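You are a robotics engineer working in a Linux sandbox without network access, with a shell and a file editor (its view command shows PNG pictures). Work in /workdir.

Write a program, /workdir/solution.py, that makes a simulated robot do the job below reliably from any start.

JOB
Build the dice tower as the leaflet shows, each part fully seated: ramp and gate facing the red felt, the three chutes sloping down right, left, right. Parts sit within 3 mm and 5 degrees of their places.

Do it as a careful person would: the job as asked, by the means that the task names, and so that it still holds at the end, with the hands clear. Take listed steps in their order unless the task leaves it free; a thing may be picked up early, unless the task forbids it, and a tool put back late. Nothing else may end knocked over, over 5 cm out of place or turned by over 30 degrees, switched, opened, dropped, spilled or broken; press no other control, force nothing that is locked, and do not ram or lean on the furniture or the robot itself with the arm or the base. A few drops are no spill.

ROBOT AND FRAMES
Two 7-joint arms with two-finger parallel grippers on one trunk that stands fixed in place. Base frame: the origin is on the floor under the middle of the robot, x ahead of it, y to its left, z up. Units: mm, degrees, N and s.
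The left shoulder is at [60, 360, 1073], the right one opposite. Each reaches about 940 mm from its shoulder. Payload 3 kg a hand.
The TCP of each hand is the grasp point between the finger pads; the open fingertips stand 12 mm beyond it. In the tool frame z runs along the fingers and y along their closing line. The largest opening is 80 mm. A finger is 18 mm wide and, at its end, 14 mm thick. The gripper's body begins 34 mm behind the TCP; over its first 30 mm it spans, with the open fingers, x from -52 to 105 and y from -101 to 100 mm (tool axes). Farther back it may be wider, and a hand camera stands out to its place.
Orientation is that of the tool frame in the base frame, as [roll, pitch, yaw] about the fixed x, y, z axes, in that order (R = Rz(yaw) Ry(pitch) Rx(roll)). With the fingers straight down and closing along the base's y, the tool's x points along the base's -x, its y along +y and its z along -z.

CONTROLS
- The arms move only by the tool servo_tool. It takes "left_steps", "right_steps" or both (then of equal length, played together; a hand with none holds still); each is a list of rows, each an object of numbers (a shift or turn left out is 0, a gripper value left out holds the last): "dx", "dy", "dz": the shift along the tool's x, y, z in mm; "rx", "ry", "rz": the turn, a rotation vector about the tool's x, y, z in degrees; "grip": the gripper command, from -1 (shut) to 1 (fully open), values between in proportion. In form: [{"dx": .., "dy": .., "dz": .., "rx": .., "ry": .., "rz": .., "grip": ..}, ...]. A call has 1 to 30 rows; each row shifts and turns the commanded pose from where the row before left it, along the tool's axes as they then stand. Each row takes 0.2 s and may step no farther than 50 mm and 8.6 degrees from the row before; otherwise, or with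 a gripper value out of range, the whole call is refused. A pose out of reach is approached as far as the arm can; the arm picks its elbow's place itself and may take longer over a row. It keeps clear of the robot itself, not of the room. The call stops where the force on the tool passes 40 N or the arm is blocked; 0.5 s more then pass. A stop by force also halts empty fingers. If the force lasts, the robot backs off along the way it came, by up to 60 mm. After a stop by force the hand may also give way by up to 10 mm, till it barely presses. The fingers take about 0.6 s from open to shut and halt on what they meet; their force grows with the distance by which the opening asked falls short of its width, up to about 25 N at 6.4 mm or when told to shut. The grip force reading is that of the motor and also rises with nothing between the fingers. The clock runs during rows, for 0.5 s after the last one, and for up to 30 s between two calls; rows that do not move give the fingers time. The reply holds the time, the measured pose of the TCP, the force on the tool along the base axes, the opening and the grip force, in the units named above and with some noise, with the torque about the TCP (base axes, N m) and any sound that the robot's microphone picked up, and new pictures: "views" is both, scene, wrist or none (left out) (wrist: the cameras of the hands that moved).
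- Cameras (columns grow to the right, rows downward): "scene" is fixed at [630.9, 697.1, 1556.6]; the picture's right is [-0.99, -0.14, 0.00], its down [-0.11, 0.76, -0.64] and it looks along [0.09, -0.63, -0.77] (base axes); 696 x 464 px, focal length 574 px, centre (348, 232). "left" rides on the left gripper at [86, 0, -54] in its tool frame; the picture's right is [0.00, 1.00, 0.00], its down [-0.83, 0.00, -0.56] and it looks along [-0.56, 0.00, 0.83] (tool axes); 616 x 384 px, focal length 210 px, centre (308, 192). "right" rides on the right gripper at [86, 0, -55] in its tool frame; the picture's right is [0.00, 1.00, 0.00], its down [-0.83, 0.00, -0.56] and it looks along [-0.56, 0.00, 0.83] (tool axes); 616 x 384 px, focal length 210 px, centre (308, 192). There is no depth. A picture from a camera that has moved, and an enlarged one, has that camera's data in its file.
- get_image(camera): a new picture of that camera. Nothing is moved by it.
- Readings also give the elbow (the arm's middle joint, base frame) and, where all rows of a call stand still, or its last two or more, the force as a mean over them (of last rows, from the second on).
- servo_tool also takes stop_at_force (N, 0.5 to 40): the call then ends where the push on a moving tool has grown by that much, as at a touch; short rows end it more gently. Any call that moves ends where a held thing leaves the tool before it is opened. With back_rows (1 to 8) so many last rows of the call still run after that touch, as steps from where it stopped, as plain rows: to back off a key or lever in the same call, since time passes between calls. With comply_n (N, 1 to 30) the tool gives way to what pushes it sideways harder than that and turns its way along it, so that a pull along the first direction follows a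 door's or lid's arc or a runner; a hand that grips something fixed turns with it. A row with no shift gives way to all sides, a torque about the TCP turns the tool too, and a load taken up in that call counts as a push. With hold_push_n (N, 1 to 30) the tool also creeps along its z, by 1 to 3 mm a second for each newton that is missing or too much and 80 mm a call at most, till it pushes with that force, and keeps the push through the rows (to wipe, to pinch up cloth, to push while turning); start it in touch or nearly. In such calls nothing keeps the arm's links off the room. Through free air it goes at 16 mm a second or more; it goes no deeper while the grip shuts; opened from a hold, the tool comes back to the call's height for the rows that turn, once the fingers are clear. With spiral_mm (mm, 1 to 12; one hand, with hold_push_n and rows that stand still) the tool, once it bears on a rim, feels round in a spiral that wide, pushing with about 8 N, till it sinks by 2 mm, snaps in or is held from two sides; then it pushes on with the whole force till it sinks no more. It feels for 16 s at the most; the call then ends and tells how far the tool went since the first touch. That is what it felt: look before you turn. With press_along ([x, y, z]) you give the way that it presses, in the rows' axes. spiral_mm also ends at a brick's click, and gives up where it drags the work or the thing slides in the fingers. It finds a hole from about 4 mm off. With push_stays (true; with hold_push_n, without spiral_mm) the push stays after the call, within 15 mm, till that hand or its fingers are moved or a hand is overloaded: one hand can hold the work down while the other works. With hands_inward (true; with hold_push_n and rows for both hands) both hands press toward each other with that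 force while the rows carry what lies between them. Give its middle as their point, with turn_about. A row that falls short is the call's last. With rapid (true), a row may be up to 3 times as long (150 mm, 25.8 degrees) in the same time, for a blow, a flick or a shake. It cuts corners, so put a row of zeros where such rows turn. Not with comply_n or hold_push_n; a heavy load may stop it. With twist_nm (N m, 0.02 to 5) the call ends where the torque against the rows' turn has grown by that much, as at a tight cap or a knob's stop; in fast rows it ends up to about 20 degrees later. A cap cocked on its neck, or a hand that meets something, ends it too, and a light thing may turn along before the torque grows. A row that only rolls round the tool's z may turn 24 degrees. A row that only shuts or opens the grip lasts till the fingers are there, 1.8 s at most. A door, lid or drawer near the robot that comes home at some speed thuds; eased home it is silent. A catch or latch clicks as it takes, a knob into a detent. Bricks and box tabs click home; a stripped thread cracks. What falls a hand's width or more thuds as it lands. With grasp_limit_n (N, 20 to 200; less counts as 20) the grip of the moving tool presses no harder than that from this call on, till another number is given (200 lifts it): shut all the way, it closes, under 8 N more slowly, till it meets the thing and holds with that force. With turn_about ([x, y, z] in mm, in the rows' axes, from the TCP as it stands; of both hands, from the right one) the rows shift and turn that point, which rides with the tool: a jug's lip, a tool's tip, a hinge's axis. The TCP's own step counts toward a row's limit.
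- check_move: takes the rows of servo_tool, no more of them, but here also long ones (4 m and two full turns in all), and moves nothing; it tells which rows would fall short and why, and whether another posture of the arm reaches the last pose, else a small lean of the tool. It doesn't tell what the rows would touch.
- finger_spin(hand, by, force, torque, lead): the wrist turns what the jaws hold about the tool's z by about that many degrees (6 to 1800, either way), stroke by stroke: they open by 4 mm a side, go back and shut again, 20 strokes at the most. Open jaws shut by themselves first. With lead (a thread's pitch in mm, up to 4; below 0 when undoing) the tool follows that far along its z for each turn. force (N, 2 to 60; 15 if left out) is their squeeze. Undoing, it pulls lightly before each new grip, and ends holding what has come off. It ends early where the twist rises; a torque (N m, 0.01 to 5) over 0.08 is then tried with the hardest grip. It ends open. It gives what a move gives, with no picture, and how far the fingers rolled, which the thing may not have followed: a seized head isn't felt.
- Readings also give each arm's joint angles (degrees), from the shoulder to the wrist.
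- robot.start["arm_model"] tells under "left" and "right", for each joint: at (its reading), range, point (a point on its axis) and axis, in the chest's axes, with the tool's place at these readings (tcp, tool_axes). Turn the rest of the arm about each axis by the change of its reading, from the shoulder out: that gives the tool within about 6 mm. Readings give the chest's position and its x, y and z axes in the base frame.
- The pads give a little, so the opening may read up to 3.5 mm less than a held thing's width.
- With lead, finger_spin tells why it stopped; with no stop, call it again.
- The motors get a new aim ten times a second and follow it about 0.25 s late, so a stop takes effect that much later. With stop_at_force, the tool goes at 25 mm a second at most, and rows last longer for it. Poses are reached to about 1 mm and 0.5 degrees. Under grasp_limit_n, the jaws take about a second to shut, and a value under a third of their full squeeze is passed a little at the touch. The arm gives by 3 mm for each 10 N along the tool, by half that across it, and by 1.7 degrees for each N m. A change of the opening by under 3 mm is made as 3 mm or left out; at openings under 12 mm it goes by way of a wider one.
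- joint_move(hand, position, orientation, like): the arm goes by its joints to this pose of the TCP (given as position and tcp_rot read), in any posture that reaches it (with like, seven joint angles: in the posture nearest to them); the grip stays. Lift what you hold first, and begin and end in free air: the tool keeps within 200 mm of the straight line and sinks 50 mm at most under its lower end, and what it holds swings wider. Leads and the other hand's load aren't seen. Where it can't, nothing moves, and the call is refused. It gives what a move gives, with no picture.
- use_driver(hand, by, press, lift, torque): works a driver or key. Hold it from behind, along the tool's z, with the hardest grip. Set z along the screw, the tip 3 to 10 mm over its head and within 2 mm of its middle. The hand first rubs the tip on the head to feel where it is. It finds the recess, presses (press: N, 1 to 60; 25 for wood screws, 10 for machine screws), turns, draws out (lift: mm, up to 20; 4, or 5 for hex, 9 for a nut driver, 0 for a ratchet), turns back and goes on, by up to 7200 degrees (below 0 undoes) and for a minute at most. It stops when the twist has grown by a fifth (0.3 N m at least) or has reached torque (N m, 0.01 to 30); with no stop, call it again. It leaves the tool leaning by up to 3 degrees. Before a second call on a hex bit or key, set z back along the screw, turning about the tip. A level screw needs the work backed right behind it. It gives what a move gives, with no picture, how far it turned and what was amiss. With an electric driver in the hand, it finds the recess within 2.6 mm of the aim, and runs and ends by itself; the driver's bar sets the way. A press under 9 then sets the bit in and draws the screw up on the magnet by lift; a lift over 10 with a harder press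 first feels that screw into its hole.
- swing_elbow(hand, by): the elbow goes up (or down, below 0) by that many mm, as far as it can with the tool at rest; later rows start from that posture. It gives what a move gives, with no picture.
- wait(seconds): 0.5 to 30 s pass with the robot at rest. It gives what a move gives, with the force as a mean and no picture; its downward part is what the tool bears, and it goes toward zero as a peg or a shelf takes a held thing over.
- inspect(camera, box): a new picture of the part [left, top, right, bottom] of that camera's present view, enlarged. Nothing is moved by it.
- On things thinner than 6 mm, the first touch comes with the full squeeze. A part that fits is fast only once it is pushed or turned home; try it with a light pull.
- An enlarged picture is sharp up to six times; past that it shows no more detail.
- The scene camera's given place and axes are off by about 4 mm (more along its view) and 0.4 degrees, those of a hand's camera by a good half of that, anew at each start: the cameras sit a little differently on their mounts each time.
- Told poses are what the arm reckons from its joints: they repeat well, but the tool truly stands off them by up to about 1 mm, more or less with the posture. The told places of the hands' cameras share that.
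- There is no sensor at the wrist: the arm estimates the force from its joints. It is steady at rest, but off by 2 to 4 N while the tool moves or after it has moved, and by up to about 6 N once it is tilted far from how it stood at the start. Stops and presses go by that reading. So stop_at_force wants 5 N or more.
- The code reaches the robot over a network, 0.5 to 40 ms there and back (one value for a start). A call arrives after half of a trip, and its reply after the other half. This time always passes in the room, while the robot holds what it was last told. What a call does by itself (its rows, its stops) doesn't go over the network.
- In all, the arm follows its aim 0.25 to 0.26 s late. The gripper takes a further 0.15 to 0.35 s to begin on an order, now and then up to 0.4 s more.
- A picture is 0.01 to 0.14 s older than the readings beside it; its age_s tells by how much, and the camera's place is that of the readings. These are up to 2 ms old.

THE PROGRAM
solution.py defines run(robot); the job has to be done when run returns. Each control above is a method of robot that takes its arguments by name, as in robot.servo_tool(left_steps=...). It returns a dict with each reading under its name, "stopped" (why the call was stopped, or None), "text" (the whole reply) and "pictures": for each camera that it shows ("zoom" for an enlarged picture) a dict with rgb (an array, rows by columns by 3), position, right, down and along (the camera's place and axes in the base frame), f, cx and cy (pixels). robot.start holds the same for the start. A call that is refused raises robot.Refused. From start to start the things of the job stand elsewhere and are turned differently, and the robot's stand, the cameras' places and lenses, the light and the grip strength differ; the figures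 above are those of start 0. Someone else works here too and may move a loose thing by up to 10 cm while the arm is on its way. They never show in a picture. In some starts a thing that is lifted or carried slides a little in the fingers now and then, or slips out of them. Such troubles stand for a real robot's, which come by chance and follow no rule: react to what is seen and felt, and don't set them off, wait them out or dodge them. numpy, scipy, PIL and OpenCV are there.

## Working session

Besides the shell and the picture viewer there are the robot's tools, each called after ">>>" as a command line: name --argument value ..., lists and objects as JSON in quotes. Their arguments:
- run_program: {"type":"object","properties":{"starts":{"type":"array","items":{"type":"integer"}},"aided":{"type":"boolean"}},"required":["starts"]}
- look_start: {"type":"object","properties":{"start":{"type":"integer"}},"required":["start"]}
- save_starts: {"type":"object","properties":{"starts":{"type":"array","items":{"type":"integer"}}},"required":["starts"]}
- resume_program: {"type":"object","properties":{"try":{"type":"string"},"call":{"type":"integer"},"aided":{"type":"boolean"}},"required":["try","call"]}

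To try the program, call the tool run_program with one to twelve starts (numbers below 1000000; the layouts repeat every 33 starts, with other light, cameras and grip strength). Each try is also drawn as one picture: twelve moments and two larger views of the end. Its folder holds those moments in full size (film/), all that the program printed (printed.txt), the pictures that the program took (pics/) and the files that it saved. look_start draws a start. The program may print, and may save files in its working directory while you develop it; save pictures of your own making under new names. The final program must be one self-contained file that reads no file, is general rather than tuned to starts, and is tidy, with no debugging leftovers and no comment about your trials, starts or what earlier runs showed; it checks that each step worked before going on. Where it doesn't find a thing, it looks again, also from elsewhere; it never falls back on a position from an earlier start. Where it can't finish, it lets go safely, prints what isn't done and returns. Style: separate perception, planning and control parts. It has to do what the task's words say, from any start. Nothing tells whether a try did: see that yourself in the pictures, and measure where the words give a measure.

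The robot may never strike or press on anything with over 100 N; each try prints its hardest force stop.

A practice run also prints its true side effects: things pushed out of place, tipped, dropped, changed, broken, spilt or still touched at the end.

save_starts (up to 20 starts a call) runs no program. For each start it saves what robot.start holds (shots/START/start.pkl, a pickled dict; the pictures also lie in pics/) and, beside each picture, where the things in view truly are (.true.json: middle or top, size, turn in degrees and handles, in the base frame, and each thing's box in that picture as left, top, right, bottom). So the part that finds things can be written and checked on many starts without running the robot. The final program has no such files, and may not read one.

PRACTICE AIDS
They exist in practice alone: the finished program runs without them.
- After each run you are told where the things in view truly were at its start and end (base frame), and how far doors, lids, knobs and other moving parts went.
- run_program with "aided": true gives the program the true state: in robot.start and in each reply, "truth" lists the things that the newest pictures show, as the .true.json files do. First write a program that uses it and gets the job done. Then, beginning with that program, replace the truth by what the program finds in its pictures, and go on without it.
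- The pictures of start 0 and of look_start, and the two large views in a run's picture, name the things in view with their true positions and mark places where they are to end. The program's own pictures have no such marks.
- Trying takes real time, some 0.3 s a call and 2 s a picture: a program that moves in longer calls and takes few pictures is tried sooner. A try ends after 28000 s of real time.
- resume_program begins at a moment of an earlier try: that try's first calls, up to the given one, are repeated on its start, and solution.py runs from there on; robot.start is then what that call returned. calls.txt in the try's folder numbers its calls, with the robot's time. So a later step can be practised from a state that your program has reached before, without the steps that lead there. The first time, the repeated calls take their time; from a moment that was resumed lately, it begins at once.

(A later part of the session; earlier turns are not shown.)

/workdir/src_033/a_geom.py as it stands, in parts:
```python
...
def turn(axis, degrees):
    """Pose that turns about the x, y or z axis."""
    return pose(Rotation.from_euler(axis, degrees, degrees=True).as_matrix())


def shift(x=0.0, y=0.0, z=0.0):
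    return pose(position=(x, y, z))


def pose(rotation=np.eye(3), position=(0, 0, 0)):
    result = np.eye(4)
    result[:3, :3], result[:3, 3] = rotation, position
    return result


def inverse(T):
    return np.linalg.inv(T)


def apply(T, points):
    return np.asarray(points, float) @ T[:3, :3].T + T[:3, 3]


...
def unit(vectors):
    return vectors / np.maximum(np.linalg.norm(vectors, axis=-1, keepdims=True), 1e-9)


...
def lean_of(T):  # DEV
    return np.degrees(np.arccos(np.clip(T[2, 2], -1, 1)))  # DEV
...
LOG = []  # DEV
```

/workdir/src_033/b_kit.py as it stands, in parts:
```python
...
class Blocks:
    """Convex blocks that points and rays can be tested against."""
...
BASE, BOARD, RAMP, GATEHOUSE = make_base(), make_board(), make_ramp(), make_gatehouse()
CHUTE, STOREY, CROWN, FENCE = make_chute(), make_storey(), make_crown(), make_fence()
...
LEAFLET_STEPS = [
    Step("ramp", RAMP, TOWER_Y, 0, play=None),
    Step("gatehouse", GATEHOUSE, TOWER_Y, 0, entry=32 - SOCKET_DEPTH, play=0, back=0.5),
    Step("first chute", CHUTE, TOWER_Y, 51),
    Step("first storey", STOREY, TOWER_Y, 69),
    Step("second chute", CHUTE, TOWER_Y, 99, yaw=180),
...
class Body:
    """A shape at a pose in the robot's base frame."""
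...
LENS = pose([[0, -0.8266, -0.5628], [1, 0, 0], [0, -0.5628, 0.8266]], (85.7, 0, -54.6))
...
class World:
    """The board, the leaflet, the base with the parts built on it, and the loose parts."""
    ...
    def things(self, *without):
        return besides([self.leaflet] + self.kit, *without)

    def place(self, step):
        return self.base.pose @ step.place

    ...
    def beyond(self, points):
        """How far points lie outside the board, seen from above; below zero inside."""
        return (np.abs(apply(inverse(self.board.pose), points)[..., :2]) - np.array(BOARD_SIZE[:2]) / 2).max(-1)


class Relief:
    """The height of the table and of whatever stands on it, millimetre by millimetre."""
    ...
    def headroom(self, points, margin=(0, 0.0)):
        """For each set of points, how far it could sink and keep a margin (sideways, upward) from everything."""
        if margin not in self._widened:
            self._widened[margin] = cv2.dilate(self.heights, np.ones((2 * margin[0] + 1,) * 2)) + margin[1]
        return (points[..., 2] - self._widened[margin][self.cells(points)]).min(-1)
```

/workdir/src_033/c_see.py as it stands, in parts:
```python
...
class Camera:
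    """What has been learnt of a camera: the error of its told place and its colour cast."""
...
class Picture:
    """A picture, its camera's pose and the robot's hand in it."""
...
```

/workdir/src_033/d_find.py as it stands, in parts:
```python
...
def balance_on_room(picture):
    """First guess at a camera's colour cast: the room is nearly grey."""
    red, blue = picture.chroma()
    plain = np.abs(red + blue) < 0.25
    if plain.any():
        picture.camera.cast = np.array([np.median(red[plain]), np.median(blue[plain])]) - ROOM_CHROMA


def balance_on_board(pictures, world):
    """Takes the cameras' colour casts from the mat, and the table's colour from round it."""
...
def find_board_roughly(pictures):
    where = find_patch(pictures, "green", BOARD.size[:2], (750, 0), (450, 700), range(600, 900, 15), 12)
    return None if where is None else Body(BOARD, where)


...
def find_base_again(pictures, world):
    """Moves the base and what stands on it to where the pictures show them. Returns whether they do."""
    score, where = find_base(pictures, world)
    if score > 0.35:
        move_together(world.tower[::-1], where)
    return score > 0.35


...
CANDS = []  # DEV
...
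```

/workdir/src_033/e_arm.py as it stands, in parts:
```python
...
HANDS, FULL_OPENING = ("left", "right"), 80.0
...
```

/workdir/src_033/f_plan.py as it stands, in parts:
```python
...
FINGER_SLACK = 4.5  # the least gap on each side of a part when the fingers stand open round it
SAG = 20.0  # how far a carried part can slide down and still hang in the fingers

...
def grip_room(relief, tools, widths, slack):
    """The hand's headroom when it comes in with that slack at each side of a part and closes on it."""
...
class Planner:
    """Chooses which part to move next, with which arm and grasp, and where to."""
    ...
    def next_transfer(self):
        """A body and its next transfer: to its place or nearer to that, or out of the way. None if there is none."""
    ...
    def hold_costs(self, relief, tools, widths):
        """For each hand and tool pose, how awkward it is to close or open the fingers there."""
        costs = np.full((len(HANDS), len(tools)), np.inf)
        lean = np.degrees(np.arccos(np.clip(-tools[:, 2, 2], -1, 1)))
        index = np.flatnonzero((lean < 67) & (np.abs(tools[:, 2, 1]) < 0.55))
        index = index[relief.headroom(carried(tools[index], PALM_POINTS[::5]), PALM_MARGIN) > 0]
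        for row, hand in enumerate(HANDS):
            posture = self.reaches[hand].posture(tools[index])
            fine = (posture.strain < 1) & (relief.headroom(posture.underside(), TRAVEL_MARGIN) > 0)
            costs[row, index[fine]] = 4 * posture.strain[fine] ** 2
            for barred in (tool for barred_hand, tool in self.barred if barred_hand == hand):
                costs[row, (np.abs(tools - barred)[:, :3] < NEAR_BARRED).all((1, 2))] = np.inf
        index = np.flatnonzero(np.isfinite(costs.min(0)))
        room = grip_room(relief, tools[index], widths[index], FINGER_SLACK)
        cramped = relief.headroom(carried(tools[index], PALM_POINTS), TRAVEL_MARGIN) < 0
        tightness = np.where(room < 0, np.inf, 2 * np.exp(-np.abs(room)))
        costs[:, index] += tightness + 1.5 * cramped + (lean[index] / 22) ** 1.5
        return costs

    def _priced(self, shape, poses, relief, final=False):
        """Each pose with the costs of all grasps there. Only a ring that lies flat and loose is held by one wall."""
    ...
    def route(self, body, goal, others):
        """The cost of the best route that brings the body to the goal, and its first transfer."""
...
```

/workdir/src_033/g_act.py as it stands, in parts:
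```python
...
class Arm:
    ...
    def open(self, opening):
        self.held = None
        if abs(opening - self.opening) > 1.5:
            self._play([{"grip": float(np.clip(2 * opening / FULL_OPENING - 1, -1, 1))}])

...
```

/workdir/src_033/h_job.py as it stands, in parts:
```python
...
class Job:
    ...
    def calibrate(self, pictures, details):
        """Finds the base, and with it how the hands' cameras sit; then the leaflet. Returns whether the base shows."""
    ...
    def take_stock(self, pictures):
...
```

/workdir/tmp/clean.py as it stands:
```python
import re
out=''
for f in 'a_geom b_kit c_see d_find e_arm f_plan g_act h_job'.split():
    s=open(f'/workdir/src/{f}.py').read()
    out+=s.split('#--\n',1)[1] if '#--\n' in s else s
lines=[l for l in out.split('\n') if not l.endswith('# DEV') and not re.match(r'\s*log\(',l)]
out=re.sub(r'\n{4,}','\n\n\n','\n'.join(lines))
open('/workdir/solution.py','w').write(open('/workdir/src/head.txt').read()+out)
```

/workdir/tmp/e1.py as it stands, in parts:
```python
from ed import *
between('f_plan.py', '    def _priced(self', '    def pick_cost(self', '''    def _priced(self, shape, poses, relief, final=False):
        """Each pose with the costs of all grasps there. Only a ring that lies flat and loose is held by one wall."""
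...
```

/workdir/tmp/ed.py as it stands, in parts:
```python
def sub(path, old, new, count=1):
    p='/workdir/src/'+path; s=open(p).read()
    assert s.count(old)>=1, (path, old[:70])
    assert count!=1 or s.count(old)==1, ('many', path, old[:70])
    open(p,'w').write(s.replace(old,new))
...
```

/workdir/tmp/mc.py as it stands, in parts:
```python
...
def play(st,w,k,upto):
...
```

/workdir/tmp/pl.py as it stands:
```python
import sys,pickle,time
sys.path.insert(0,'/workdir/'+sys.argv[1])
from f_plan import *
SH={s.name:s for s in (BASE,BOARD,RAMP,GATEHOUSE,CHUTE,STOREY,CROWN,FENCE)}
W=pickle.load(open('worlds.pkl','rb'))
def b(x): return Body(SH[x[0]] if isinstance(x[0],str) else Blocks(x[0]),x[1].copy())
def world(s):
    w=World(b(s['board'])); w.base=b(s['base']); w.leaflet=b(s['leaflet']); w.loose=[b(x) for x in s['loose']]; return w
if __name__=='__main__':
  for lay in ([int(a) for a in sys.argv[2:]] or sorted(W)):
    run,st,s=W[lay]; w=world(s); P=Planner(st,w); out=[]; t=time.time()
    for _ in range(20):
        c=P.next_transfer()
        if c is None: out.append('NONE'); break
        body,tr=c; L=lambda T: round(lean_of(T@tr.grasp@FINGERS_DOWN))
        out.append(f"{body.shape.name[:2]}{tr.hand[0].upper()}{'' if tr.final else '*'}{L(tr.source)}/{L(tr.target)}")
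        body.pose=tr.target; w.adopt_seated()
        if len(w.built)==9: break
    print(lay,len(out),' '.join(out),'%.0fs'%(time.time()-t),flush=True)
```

```bash
cd /workdir/tmp; cat > rp.py <<'E'
import sys, json, glob, os
sys.path.insert(0,'/workdir/src')
from h_job import *
import pickle
from PIL import Image
run_dir='/workdir/runs/033_start157/pics/'
cams={'left':Camera(),'right':Camera()}
def load(name, hand=None):
    d=json.load(open(run_dir+name+'.json')); d={k:(np.array(v) if isinstance(v,list) else v) for k,v in d.items()}
    d['rgb']=np.array(Image.open(run_dir+name+'.png').convert('RGB'))
    hand=hand or name.split('_')[1]
    if hand=='scene': return Picture(d,Camera())
    r=unit(d['right']); a=unit(d['along']-r*(r@d['along']))
    told=pose(np.c_[r,np.cross(a,r),a],d['position'])
    return told,d,hand
def pic(name):
    told,d,hand=load(name); tool=told@inverse(LENS); return Picture(d,cams[hand],tool,80.0),tool
def zoom(name,hand,tool):
    _,d,_=load(name,hand); return Picture(d,cams[hand],tool,80.0)
names=sorted(os.path.basename(f)[:-4] for f in glob.glob(run_dir+'*.png'))
def rng(a,b): return [n for n in names if a<=int(n[:3])<=b]
start=pickle.load(open('/workdir/runs/034_start157/calls.pkl','rb'))[0]
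class R: 
    start=start; Refused=Exception
job=Job(R()); w=job.world
for h in HANDS: job.arms[h].camera=cams[h]
ps=[pic('001_left')[0],pic('002_right')[0],load('003_scene')]
for p in ps: balance_on_room(p)
w.board=find_board_roughly(ps)
pictures=[];details=[]
for n in rng(11,44):
    if 'zoom' in n: details.append(zoom(n,hand,tool))
    else: p,tool=pic(n); hand=n[4:]; pictures.append(p)
balance_on_board(pictures,w); print(job.calibrate(pictures,details)); job.take_stock(pictures)
def show():
    for l in LOG: print(l)
    LOG.clear()
show()
w.built=[Body(s.shape,w.place(s)) for s in LEAFLET_STEPS[:8]]
w.loose=[b for b in w.loose if b.shape is FENCE]
for k,(a,b) in enumerate([(303,369),(378,441)][:0]): pass
surveys=[]; cur=[]
print(rng(175,600))
pickle.dump(None,open('/dev/null','wb'))
for label,(a,b) in dict(s2=(175,208),s3=(303,353)).items():
    pictures=[pic(n)[0] for n in rng(a,b) if 'zoom' not in n]
    print(label,len(pictures))
    if label=='s2':
        keep=w.built; w.built=keep[:4]
    else: w.built=keep
    balance_on_board(pictures,w); find_base_again(pictures,w); job.take_stock(pictures); show()
    for s,c in sorted(CANDS,key=lambda c:-c[0]):
        if c.shape is FENCE: print('   cand',round(s,2),np.round(c.middle,1),round(lean_of(c.pose)))
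    if label=='s3':
        r=job.planner.next_transfer(); print('plan',r and (r[1].hand,r[1].final))
E
timeout 550 python rp.py
```

```text
True
 base [0.26 0.51]
calibration score 0.75
calibrated [762.1 80.4 762.3 y-90.3 l0.1] [764.4 80.8 750.8 y89.7 l0.0] [1057.3 133.4 885.3 y-4.5 l34.0] [1.96 2.42 -2.05] [3.34 -0.28 -5.23]
 found crown [763.7 -34.5 763.5 y4.6 l0.0] [0.81 0.58]
 found fence [577.1 68.1 749.6 y45.7 l99.5] [0.8 0.66]
 found chute [752.2 201.5 763.0 y79.4 l0.6] [0.76 0.66 0.61 0.66]
 found chute [731.3 -119.2 762.3 y-177.2 l0.4] [0.75 0.66 0.6 0.66]
 found storey [772.6 290.5 768.9 y-173.8 l0.6] [0.74]
 found chute [605.6 -54.3 762.5 y-24.3 l0.4] [0.73 0.67 0.61 0.64]
 found storey [888.2 317.8 768.5 y-36.7 l0.8] [0.66]
 found gatehouse [832.8 -181.8 778.5 y69.2 l0.7] [0.64 0.62 0.62 0.64]
 found ramp [594.9 263.4 764.7 y73.7 l16.1] [0.82 0.62 0.61 0.62]
stock 0 9 [762.1 80.4 762.3 y-90.3 l0.1]
['175_left', '181_left', '184_left', '187_left', '192_left', '202_right', '205_right', '208_right', '218_left', '219_zoom', '224_zoom', '227_zoom', '229_zoom', '233_zoom', '239_left', '240_zoom', '244_zoom', '247_zoom', '249_zoom', '254_zoom', '259_left', '260_zoom', '264_zoom', '268_zoom', '270_zoom', '274_zoom', '280_left', '281_zoom', '286_zoom', '289_zoom', '291_zoom', '295_zoom', '303_left', '306_left', '309_left', '315_left', '318_left', '321_left', '324_left', '332_right', '335_right', '338_right', '341_right', '344_right', '348_right', '353_right', '356_right', '360_right', '363_right', '366_right', '369_right', '378_left', '381_left', '386_left', '391_left', '394_left', '398_left', '401_left', '406_left', '410_left', '413_left', '418_left', '421_left', '424_left', '428_left', '435_right', '438_right', '441_right', '444_right', '447_right', '450_right', '456_right',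 '459_right', '462_right', '465_right', '468_right', '471_right', '479_left', '482_left', '486_left', '490_left', '493_left', '496_left', '499_left']
s2 8
 base [0.68 0.28 0.68]
 found crown [763.6 -34.5 763.3 y4.7 l0.1] [0.81 0.59]
 found fence [576.7 68.1 749.3 y45.7 l98.5] [0.77 0.65]
 found chute [731.2 -119.2 762.1 y-177.3 l0.7] [0.75 0.65 0.59 0.65]
 found chute [669.0 244.1 763.0 y78.0 l0.3] [0.7 0.61 0.55 0.6]
 found storey [888.2 317.8 768.6 y143.3 l0.5] [0.66]
stock 4 5 [761.9 80.5 762.1 y-90.4 l0.2]
   cand 0.77 [576.7  68.1 749.3] 98
   cand 0.77 [576.7  68.1 749.3] 99
   cand 0.76 [576.6  68.2 749.5] 95
   cand 0.56 [575.   67.8 752. ] 113
   cand 0.49 [761.2 -10.5 764.6] 179
   cand 0.46 [760.6 -10.7 764.3] 175
   cand 0.46 [739.  -35.6 764.2] 2
   cand 0.42 [739.4 -35.8 764.4] 177
   cand 0.37 [578.5  65.4 762.8] 17
   cand 0.37 [584.8  66.8 758.6] 2
   cand 0.36 [578.9  65.7 755.9] 178
   cand 0.27 [1003.9  173.5  771.7] 105
   cand 0.26 [999.4 169.2 776.3] 84
   cand 0.26 [1017.4  282.8  771.3] 70
   cand 0.25 [996.5 166.8 771.6] 105
   cand 0.24 [999.6 168.4 773.2] 81
   cand 0.24 [1021.   282.4  773.3] 77
   cand 0.21 [999.9 264.1 775.5] 71
   cand 0.21 [1003.2  263.1  774.7] 82
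   cand 0.18 [994.1 171.9 777. ] 111
   cand 0.17 [998.6 260.9 771.4] 90
   cand 0.17 [1040.4  282.6  766.1] 156
   cand 0.04 [685.8  80.2 764.9] 176
   cand 0.01 [688.4  82.1 776.5] 179
   cand 0.01 [687.8  82.8 785.8] 178
s3 14
 base [0.65 0.24 0.65]
 found fence [576.5 67.8 749.4 y45.4 l97.8] [0.74 0.65]
stock 8 1 [762.1 80.2 762.1 y-90.4 l0.1]
   cand 0.74 [576.5  67.8 749.4] 98
   cand 0.74 [576.4  67.8 749.2] 97
   cand 0.73 [576.4  67.8 749.3] 96
   cand 0.73 [576.5  67.6 749.3] 95
   cand 0.34 [570.1  73.1 754.7] 7
   cand 0.32 [571.5  72.  753.8] 176
   cand 0.32 [1011.6  272.1  776.3] 98
   cand 0.29 [582.4  63.8 756.2] 177
   cand 0.26 [1001.8  169.9  770.4] 82
   cand 0.25 [1011.6  280.7  771.4] 84
   cand 0.25 [1002.3  173.   772.2] 105
   cand 0.25 [1002.8  265.2  772.6] 84
   cand 0.23 [1018.4  271.1  768.8] 30
   cand 0.22 [1020.7  278.7  767.4] 152
   cand 0.22 [1000.8  166.6  773. ] 88
   cand 0.21 [996.8 264.8 773.5] 101
   cand 0.21 [1001.1  166.5  773.3] 70
   cand 0.04 [686.   81.  767.1] 177
   cand 0.04 [686.   81.  767.1] 177
   cand 0.01 [687.5  81.9 777. ] 178
   cand 0.01 [687.5  81.9 777. ] 178
   cand 0.01 [685.9  80.4 785.6] 178
   cand 0.01 [685.9  80.4 785.6] 178
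plan None
```

```bash
cd /workdir/tmp; cat >> rp.py <<'E'
pickle.dump(dict(board=w.board.pose, base=w.base.pose, leaf=(w.leaflet.shape.blocks,w.leaflet.pose), fence=w.loose[0].pose), open('w157.pkl','wb'))
E
python rp.py >/dev/null; cat > rp2.py <<'E'
import sys
sys.path.insert(0,'/workdir/src')
from h_job import *
import pickle
s=pickle.load(open('w157.pkl','rb'))
start=pickle.load(open('/workdir/runs/034_start157/calls.pkl','rb'))[0]
w=World(Body(BOARD,s['board'])); w.base=Body(BASE,s['base']); w.leaflet=Body(Blocks(s['leaf'][0]),s['leaf'][1])
w.built=[Body(t.shape,w.place(t)) for t in LEAFLET_STEPS[:8]]
f=Body(FENCE,s['fence']); w.loose=[f]
pl=Planner(start,w); g=pl.grasps[FENCE]
print(np.round(f.pose,2), f.bottom, f.top, w.board.top, w.board.pose[2,3]); print(np.round(apply(f.pose,FENCE.corners),1)); print(np.round(w.beyond(apply(f.pose,FENCE.corners)),1))
rel=Relief(w.board,w.things(f),f)
c=pl._priced(FENCE,[f.pose],rel)[0][1]
print('finite',np.isfinite(c).sum())
tools=f.pose@g.poses
lean=np.degrees(np.arccos(np.clip(-tools[:,2,2],-1,1)))
ok=np.flatnonzero((lean<67)&(np.abs(tools[:,2,1])<.55))
room=grip_room(rel,tools[ok],g.widths[ok],FINGER_SLACK)
for i in np.argsort(-room)[:10]: print(round(room[i],2), round(lean[ok[i]]), np.round(g.poses[ok[i]][:3,3],1), g.widths[ok[i]], np.round(tools[ok[i]][:3,3],1), c[:,ok[i]])
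print(pl.route(f,w.place(LEAFLET_STEPS[8]),w.things(f)))
E
python rp2.py; cat ../src/g_act.py
```

```text
[[ 5.9000e-01  1.8000e-01 -7.9000e-01  5.8781e+02]
 [ 8.0000e-01  2.0000e-02  6.0000e-01  5.9060e+01]
 [ 1.2000e-01 -9.8000e-01 -1.3000e-01  7.5136e+02]
 [ 0.0000e+00  0.0000e+00  0.0000e+00  1.0000e+00]] 740.0143563149521 758.6537838521385 750.9579118005665 750.9579118005665
[[569.   36.6 751.6]
 [570.4  36.7 743.7]
 [603.3  82.8 758.7]
 [604.8  83.  750.8]
 [570.8  36.9 750.7]
 [571.9  37.  745.2]
 [603.8  81.2 757.5]
 [604.8  81.3 752. ]
 [581.6  99.5 754.9]
 [583.1  99.6 747.1]
 [547.3  53.3 747.9]
 [548.7  53.4 740. ]]
[35.1 33.7  1.1 -0.4 33.3 32.2  0.6 -0.4 22.8 21.4 56.9 55.5]
finite 0
-0.26 7 [  0.  -12.   15.5] 58.0 [573.4  68.3 761. ] [inf inf]
-0.26 7 [  0.  -12.   15.5] 58.0 [573.4  68.3 761. ] [inf inf]
-0.45 7 [  0.  -11.9  15.4] 58.0 [573.6  68.2 761. ] [inf inf]
-0.45 7 [  0.  -11.9  15.4] 58.0 [573.6  68.2 761. ] [inf inf]
-0.51 8 [  0.  -12.   15.7] 58.0 [573.3  68.4 761. ] [inf inf]
-0.51 8 [  0.  -12.   15.7] 58.0 [573.3  68.4 761. ] [inf inf]
-0.69 8 [  0.  -11.9  15.2] 58.0 [573.7  68.1 761. ] [inf inf]
-0.69 8 [  0.  -11.9  15.2] 58.0 [573.7  68.1 761. ] [inf inf]
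-0.74 9 [  0.  -12.   15.8] 58.0 [573.2  68.5 761. ] [inf inf]
-0.74 9 [  0.  -12.   15.8] 58.0 [573.2  68.5 761. ] [inf inf]
(inf, None)
from f_plan import *
#--


# ======================================================================================
# Control: one arm
# ======================================================================================

class Trouble(Exception):
    """Something is not as the robot believed: it has to look round again."""


class Arm:
    """An arm with its gripper and camera, and the part that it holds."""

    MOST_ROWS = 30

    def __init__(self, robot, hand):
        self.robot, self.hand, self.reading = robot, hand, robot.start
        self.reach, self.camera = Reach(robot.start, hand), Camera()
        self.view = Picture(robot.start["pictures"][hand], self.camera, self.tool, self.opening)
        self.held, self.grasp, self.width = None, None, 0.0

    @property
    def tool(self):
        rotation = Rotation.from_euler("xyz", self.reading[self.hand + "_tcp_rot"], degrees=True)
        return pose(rotation.as_matrix(), self.reading[self.hand + "_position"])

    @property
    def opening(self):
        return float(self.reading[self.hand + "_grip_width"])

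    @property
    def joints(self):
        return np.array(self.reading[self.hand + "_joint angles"])

    @property
    def load(self):
        """Points of the held part, in the tool frame."""
        return apply(inverse(self.grasp), self.held.shape.feet) if self.held else np.zeros((0, 3))

    def _rows(self, legs, step, step_turn, pause):
        """Rows along the legs of a way, with so many rows of rest after each."""
        rows, here = [], self.tool
        for leg in legs:
            for target in evenly(joined([here, leg]), step, step_turn):
                change, here = inverse(here) @ target, target
                values = np.r_[change[:3, 3], Rotation.from_matrix(change[:3, :3]).as_rotvec(degrees=True)]
                rows.append(dict(zip(("dx", "dy", "dz", "rx", "ry", "rz"), values.tolist())))
            rows += [{"dx": 0.0}] * pause
        return rows

    def _play(self, rows, **options):
        self.reading = self.robot.servo_tool(**{self.hand + "_steps": rows}, **options)
        if self.held:
            self.held.pose = self.tool @ inverse(self.grasp)

    def can_follow(self, legs):
        """Whether the arm says that it can follow the legs. Nothing moves."""
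        for step in (40, 70, 120, 250):
            rows = self._rows(legs, step, step / 4, 0)
            if len(rows) <= self.MOST_ROWS:
                break
        try:
            reply = self.robot.check_move(**{self.hand + "_steps": rows})
        except self.robot.Refused:
            return False
        if "every row is in reach" not in reply["text"]: log("  check_move", len(rows), reply["text"][:260])  # DEV
        return "every row is in reach" in reply["text"]

    def follow(self, legs, step, **options):
        """Moves along the legs, so many mm a row. Returns whether nothing stopped it."""
        rows = self._rows(legs, step, 7.5, 1) + [{"dx": 0.0}]
        for part in np.array_split(rows, -(-len(rows) // self.MOST_ROWS)):
            self._play(list(part), **options)
            if self.reading["stopped"]:
                break
        log("   move", self.hand[0], len(rows), twist_between(np.reshape(legs[-1], (-1, 4, 4))[-1], self.tool) * [1, 1, 1, 57.3, 57.3, 57.3], (self.reading["stopped"] or "")[:90], np.array(self.reading[self.hand + "_force"]), self.opening, np.round(self.reading[self.hand + "_joint angles"]).astype(int))
        if self.held and self.reading["stopped"]:
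            self.reading = self.robot.wait(seconds=1)
        if self.held and self.opening < self.width / 2:
            self.held = None
            raise Trouble("a part slipped out of the fingers")
        return not self.reading["stopped"]

    def raise_elbow(self):
        """The elbow wanders as the arm works; the planning counts on it being up."""
        if abs(self.joints[2]) > 25:
            before = self.joints  # DEV
            self.reading = self.robot.swing_elbow(hand=self.hand, by=300)
            log("   elbow", before.round(), self.joints.round(), self.reading["stopped"] or "")

    def unwind(self, tool):
        """Goes by the joints to that pose, in the kind of posture that the arm started in."""
        before = self.joints  # DEV
        orientation = Rotation.from_matrix(tool[:3, :3]).as_euler("xyz", degrees=True)
        self.reading = self.robot.joint_move(hand=self.hand, position=tool[:3, 3].tolist(),
                                             orientation=orientation.tolist(),
                                             like=self.robot.start[self.hand + "_joint angles"])
        log("   unwind", before.round(), self.joints.round(), self.reading["stopped"] or "")

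    def open(self, opening):
        self.held = None
        if abs(opening - self.opening) > 1.5:
            self._play([{"grip": float(np.clip(2 * opening / FULL_OPENING - 1, -1, 1))}])

    def close_on(self, body, width):
        """Shuts the fingers; returns whether they stand as wide as the part should be."""
        self._play([{"grip": -1.0}])
        log("   shut", self.opening, self.reading[self.hand + "_grasp_force"], self.reading["stopped"] or "")
        if -min(7.5, width / 2) < self.opening - width < 2.5:
            self.held, self.grasp, self.width = body, inverse(body.pose) @ self.tool, width
        return self.held is body

    def look(self, point=None, radius=None):
        """A picture of the whole view, or an enlarged one of a ball round the point."""
        if point is None:
            reply, name = self.robot.get_image(camera=self.hand), self.hand
        else:
            view = self.view
            local = apply(inverse(self.tool @ LENS), point)
            slant = np.linalg.norm(local) / max(local[2], 30) ** 2
            half = view.size / 2 * np.clip(2 * radius * view.focal * slant / view.size[1], 1 / 6, 1)
            middle = np.clip(local[:2] / max(local[2], 30) * view.focal + view.centre, half, view.size - half)
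            reply = self.robot.inspect(camera=self.hand, box=np.r_[middle - half, middle + half].astype(int).tolist())
            name = "zoom"
        return Picture(reply["pictures"][name], self.camera, self.tool, self.opening)
```

View /workdir/runs/033_start157/pics/315_left.png

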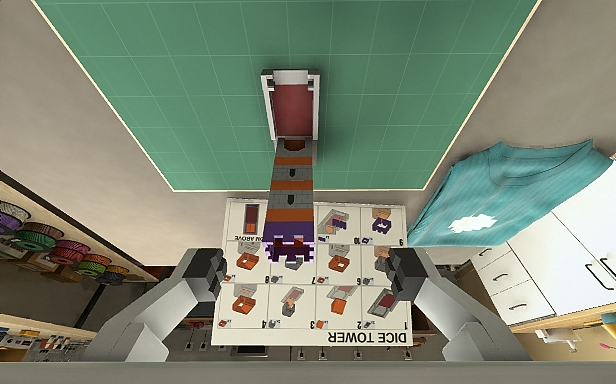

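```bash
cd /workdir/tmp; cat pl2.py; echo ------; cat mc2.py; ls; ls sv2 | wc -l
```

```text
from mc import *
for key in sorted(W)[int(sys.argv[2])::2]:
    run,st,s=W[key]; t=time.time(); ok,out=play(st,world(s),0,9)
    if not ok or len(out)>9: print(key,ok,*out,'%.0fs'%(time.time()-t),flush=True)
------
# drops that settle on or by the base and tower
import sys
from mc import *
def settle(shape,R,T,rng):
    cog=shape.core.mean(0); rim=shape.edges[shape.hull.outside(shape.edges)>-.1]; pts=np.vstack([shape.corners,rim])-cog
    rot=T[:3,:3]; xy=apply(T,cog)[:2]
    for sp in np.geomspace(3,.3,70):
        sc=rng.normal(0,sp,(40,5))*[.35,.35,1,1,.3]; sc[0]=0
        rs=Rotation.from_rotvec(sc[:,2:],degrees=True).as_matrix()@rot; m=np.c_[xy+sc[:,:2],np.zeros(40)]
        z=-R.headroom(pts@rs.transpose(0,2,1)+m[:,None]); i=(z+.5*np.hypot(*sc[:,:2].T)).argmin(); rot,xy,h=rs[i],m[i,:2],z[i]
    return pose(rot,np.r_[xy,h]-rot@cog)
def case2(seed):
    rng=np.random.default_rng(seed); key=rng.choice([k for k in sorted(W) if k!=57]); run,st,s=W[key]; w=world(s); k=rng.integers(9)
    for step in LEAFLET_STEPS[:k]:
        c=[x for x in w.loose if x.shape is step.shape]; x=c[rng.integers(len(c))]; x.pose=w.place(step); w.adopt_seated()
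    step=LEAFLET_STEPS[k]; c=[x for x in w.loose if x.shape is step.shape]; body=c[rng.integers(len(c))]
    R=Relief(w.board,w.things(body)); rests=body.shape.rests(); up=[r for r in rests if r[2,2]>.9]
    for _ in range(50):
        p=apply(w.base.pose,[rng.uniform(-90,90),rng.uniform(-90,90),0])
        rest=up[0] if rng.random()<.4 else rests[rng.integers(len(rests))]
        T=settle(body.shape,R,shift(*p)@turn('z',rng.uniform(0,360))@rest,rng); b=Body(body.shape,T)
        if b.bottom<w.board.top+20 and not any(o.bears(b) for o in w.loose if o is not body): break
    body.pose=T
    return key,st,w,k,body
if __name__=='__main__':
    a=sys.argv[2:]; seeds=range(*map(int,a[0].split(':'))) if ':' in a[0] else map(int,a); n=bad=0; t=time.time()
    for seed in seeds:
        key,st,w,k,body=case2(seed); T=body.pose.copy(); n+=1
        ok,out=play(st,w,k,min(9,k+1+sum(s.shape is body.shape for s in LEAFLET_STEPS[k+1:])*2))
        if not ok or ':' not in a[0]: bad+=not ok; print(seed,'ok' if ok else 'FAIL',key,'k',k,body.shape.name,apply(inverse(w.base.pose),apply(T,body.shape.middle)).round(),'up',T[2,:3].round(1),'built',len(w.built),*out[-4:],flush=True)
    print(n,bad,'%.0fs'%(time.time()-t))
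E.pkl
R.pkl
build.py
cal0.pkl
cal1.pkl
cal25.pkl
clean.py
clean_019.py
clean_025.py
clean_027.py
clean_033.py
col.pkl
col.py
dev.py
dg.py
dg2.py
e1.py
e2.py
e3.py
e4.py
e5.py
ed.py
f1.py
f2.py
f3.py
fk.py
g.py
g1.py
g2.py
g3.py
g4.py
g5.py
gate.pkl
h1.py
h1_0.pkl
h1_1.pkl
h2.py
h3.py
hand.pkl
hl.sh
lg.sh
lib0.py
lo.py
m.png
m0.png
m1.png
m2.png
mc.py
mc2.py
mem.py
mem2.py
mem3.py
memlog.txt
mk.sh
mkf.sh
mkhand.py
mksv.py
mksv2.py
mksv3.py
mkw.py
mkw2.py
mont.py
o0.txt
o1.txt
o2.txt
ok.py
p1.py
p2.py
p3.py
p4.py
p5.py
pl.py
pl2.py
replay.py
rp
rp.py
rp2.py
shapefit.py
sheet.py
sm.sh
survey.py
sv
sv2
t1.py
t150.py
t2.py
t3.py
t4.py
t5.py
t6.py
t7.py
t8.py
t9.py
tr.py
truth.py
u1.py
u2.py
u3.py
u4.py
u4_0.pkl
u4_1.pkl
u5.py
u6.py
u7.py
u8.py
u9.py
v1.py
v10.py
v11.py
v12.py
v13.py
v2.py
v3.py
v4.py
v5.py
v6.py
v7.py
v9.png
v9.py
vs.py
w100.pkl
w157.pkl
worlds.pkl
wr.py
99
```

```bash
cd /workdir/tmp; cat mc.py; cat mkw2.py; cat ed.py
```

```text
import sys
from pl import *
def case(seed):
    rng=np.random.default_rng(seed); key=rng.choice(sorted(W)); run,st,s=W[key]; w=world(s); k=rng.integers(9)
    for step in LEAFLET_STEPS[:k]:
        c=[x for x in w.loose if x.shape is step.shape]; x=c[rng.integers(len(c))]; x.pose=w.place(step); w.adopt_seated()
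    step=LEAFLET_STEPS[k]; c=[x for x in w.loose if x.shape is step.shape]; body=c[rng.integers(len(c))]
    R=Relief(w.board,w.things(body)); start=body.middle.copy(); rests=body.shape.rests()
    up=[r for r in rests if r[2,2]>.9]
    for _ in range(500):
        p=start+(w.place(step)[:3,3]-start)*rng.uniform(0,.7)+rng.normal(0,35,3); p[2]=w.board.top
        rest=up[0] if rng.random()<.65 else rests[rng.integers(len(rests))]
        T=shift(*p)@turn('z',rng.uniform(0,360))@rest
        pts=apply(T,np.vstack([body.shape.feet,body.shape.core]))
        if R.heights[R.cells(pts)].max()<w.board.top+1 and w.beyond(p)<-15: break
    else: return None
    body.pose=T
    return key,st,w,k,body
def play(st,w,k,upto):
    P=Planner(st,w); out=[]
    for _ in range(6+2*(upto-k)):
        c=P.next_transfer()
        if c is None: return False,out
        body,tr=c; out.append(f"{body.shape.name[:2]}{tr.hand[0].upper()}{'' if tr.final else '*'}")
        body.pose=tr.target; w.adopt_seated()
        if len(w.built)>=upto: return True,out
    return False,out+['LOOP']
if __name__=='__main__':
    a=sys.argv[2:]; seeds=range(*map(int,a[0].split(':'))) if ':' in a[0] else map(int,a); n=bad=0; t=time.time()
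    for seed in seeds:
        c=case(seed)
        if c is None: continue
        key,st,w,k,body=c; T=body.pose.copy(); n+=1
        ok,out=play(st,w,k,min(9,k+1+sum(s.shape is body.shape for s in LEAFLET_STEPS[k+1:])*2))
        if not ok or ':' not in a[0]: bad+=not ok; print(seed,'ok' if ok else 'FAIL','start',key,'step',k,body.shape.name,'rel base',apply(inverse(w.base.pose),apply(T,body.shape.middle))[:2].round(),'up',T[2,:3].round(1),'built',len(w.built),*out,flush=True)
    print(n,bad,'%.0fs'%(time.time()-t))
from dev import *
import os
out={}
for run in sorted(glob.glob('/workdir/runs/01[3-7]_*')+glob.glob('/workdir/runs/02*_*')):
    run=os.path.basename(run)
    if not os.path.exists(f'/workdir/runs/{run}/calls.pkl'): continue
    st,calls,snaps=rec(run)
    s=next((s for i,s in sorted(snaps.items()) if len(s['loose'])==9),None)
    if s: out[int(run.split('start')[1])]=(run,{k:st[k] for k in ('chest axes','chest position','arm_model')},s)
pickle.dump(out,open('worlds.pkl','wb')); print(sorted(out))
def sub(path, old, new, count=1):
    p='/workdir/src/'+path; s=open(p).read()
    assert s.count(old)>=1, (path, old[:70])
    assert count!=1 or s.count(old)==1, ('many', path, old[:70])
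    open(p,'w').write(s.replace(old,new))
def between(path, start, end, new):
    p='/workdir/src/'+path; s=open(p).read()
    i=s.index(start); j=s.index(end,i+1) if end else len(s)
    open(p,'w').write(s[:i]+new+s[j:])
```

```bash
cd /workdir/tmp; cat pl.py | head -30; python - <<'E'
from ed import *
sub('f_plan.py', '''        tightness = np.where(room < 0, np.inf, 2 * np.exp(-np.abs(room)))
''','''        tightness = np.select([room >= 0, room >= -SHORTFALL], [2 * np.exp(-np.abs(room)), 20 - 4 * room], np.inf)
''')
sub('f_plan.py', '''SAG = 20.0 ''','''SHORTFALL = 2.5  # by how much a grasp may lack headroom if there is no other: it is then made that much higher
SAG = 20.0 ''')
E
python rp2.py | tail -12
cat > mc3.py <<'E'
# whole plans with measuring noise and one part moved by a third party
import sys
from mc import *
def case3(seed):
    rng=np.random.default_rng(seed); keys=sorted({k%33:k for k in sorted(W) if k!=57}.values()); key=keys[seed%len(keys)]
    run,st,s=W[key]; w=world(s); dz=rng.normal(-.3,.8)
    for b in w.loose:
        m=b.middle; T=shift(*m)@pose(Rotation.from_rotvec(rng.normal(0,.8,3),degrees=True).as_matrix())@shift(*-m)
        b.pose=shift(*rng.normal(0,.7,2),dz+rng.normal(0,.5))@T@b.pose
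    for _ in range(2):
        b=w.loose[rng.integers(9)]
        if b.pose[2,2]<.99: continue
        R=Relief(w.board,w.things(b))
        for _ in range(200):
            d=rng.uniform(40,100)*turn('z',rng.uniform(0,360))[:3,0]; T=shift(*d)@b.pose
            pts=apply(T,np.vstack([b.shape.feet,b.shape.core]))
            if R.headroom(np.c_[pts[:,:2],np.full(len(pts),w.board.top+1)],(4,0.))>0 and w.beyond(pts).max()<0: b.pose=T; break
    return key,st,w
if __name__=='__main__':
    a=sys.argv[2:]; seeds=range(*map(int,a[0].split(':'))) if ':' in a[0] else map(int,a); n=bad=0; t=time.time()
    for seed in seeds:
        key,st,w=case3(seed); n+=1; ok,out=play(st,w,0,9); bad+=not ok
        if not ok or len(out)>11 or ':' not in a[0]: print(seed,'ok' if ok else 'FAIL',key,key%33,'built',len(w.built),*out,flush=True)
    print(n,bad,'%.0fs'%(time.time()-t))
E
(OMP_NUM_THREADS=1 python mc3.py src 0:132:2 > o0.txt 2>&1 &) ; OMP_NUM_THREADS=1 timeout 560 python mc3.py src 1:132:2 > o1.txt 2>&1; cat o0.txt o1.txt
```

```text
import sys,pickle,time
sys.path.insert(0,'/workdir/'+sys.argv[1])
from f_plan import *
SH={s.name:s for s in (BASE,BOARD,RAMP,GATEHOUSE,CHUTE,STOREY,CROWN,FENCE)}
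W=pickle.load(open('worlds.pkl','rb'))
def b(x): return Body(SH[x[0]] if isinstance(x[0],str) else Blocks(x[0]),x[1].copy())
def world(s):
    w=World(b(s['board'])); w.base=b(s['base']); w.leaflet=b(s['leaflet']); w.loose=[b(x) for x in s['loose']]; return w
if __name__=='__main__':
  for lay in ([int(a) for a in sys.argv[2:]] or sorted(W)):
    run,st,s=W[lay]; w=world(s); P=Planner(st,w); out=[]; t=time.time()
    for _ in range(20):
        c=P.next_transfer()
        if c is None: out.append('NONE'); break
        body,tr=c; L=lambda T: round(lean_of(T@tr.grasp@FINGERS_DOWN))
        out.append(f"{body.shape.name[:2]}{tr.hand[0].upper()}{'' if tr.final else '*'}{L(tr.source)}/{L(tr.target)}")
        body.pose=tr.target; w.adopt_seated()
        if len(w.built)==9: break
    print(lay,len(out),' '.join(out),'%.0fs'%(time.time()-t),flush=True)
finite 177
-0.26 7 [  0.  -12.   15.5] 58.0 [573.4  68.3 761. ] [24.19169239 24.40908211]
-0.26 7 [  0.  -12.   15.5] 58.0 [573.4  68.3 761. ] [24.19169239 24.40908211]
-0.45 7 [  0.  -11.9  15.4] 58.0 [573.6  68.2 761. ] [24.05615601 24.82277674]
-0.45 7 [  0.  -11.9  15.4] 58.0 [573.6  68.2 761. ] [24.05615601 24.82277674]
-0.51 8 [  0.  -12.   15.7] 58.0 [573.3  68.4 761. ] [26.39489961 25.71052231]
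-0.51 8 [  0.  -12.   15.7] 58.0 [573.3  68.4 761. ] [26.39489961 25.71052231]
-0.69 8 [  0.  -11.9  15.2] 58.0 [573.7  68.1 761. ] [24.42687371 25.4215986 ]
-0.69 8 [  0.  -11.9  15.2] 58.0 [573.7  68.1 761. ] [24.42687371 25.4215986 ]
-0.74 9 [  0.  -12.   15.8] 58.0 [573.2  68.5 761. ] [        inf 26.86894658]
-0.74 9 [  0.  -12.   15.8] 58.0 [573.2  68.5 761. ] [        inf 26.86894658]
(np.float64(52.865925788879395), <f_plan.Transfer object at 0x7f7db64ea7a0>)
Still running in the background as job /tmp/bash_jobs.1000/9f06b2406491 (pid 19534).
```

```bash
cd /workdir/tmp; sleep 120; cat o0.txt; echo; cat o1.txt; pgrep -af mc3
```

```text
20 ok 100 1 built 9 raL gaR* gaL chL stL chL stL chR* chL crL feL* feL
52 ok 100 1 built 9 raL gaR* gaL chL stL chL stL chR* chL crL feL* feL
84 ok 100 1 built 9 raL gaR* gaL chL stL chL stL chR* chL crL feL* feL
116 ok 100 1 built 9 raL gaR* gaL chL stL chL stL chR* chL crL feL* feL
66 0 619s

1 ok 25 25 built 9 raL* raL gaR* gaL chL stL chL stL chL crL feL* feR
33 ok 25 25 built 9 raL* raL gaR* gaL chL stL chL stL chR* chL crL feL* feR
65 ok 25 25 built 9 raL* raL gaR* gaL chL stL chL stL chR crL feL* feR
97 ok 25 25 built 9 raL* raL gaR* gaL chL stL chL stL chR* chL crL feR* feR
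```

```bash
cd /workdir/tmp; cat o1.txt | tail -2; python clean.py; cd ..; awk 'length>120' solution.py | wc -l; diff solution.py tmp/clean_033.py; python -W error -c "import solution"
```

```text
65 ok 25 25 built 9 raL* raL gaR* gaL chL stL chL stL chR crL feL* feR
97 ok 25 25 built 9 raL* raL gaR* gaL chL stL chL stL chR* chL crL feR* feR
0
1263d1262
< SHORTFALL = 2.5  # by how much a grasp may lack headroom if there is no other: it is then made that much higher
1448c1447
<         tightness = np.select([room >= 0, room >= -SHORTFALL], [2 * np.exp(-np.abs(room)), 20 - 4 * room], np.inf)
---
>         tightness = np.where(room < 0, np.inf, 2 * np.exp(-np.abs(room)))
```

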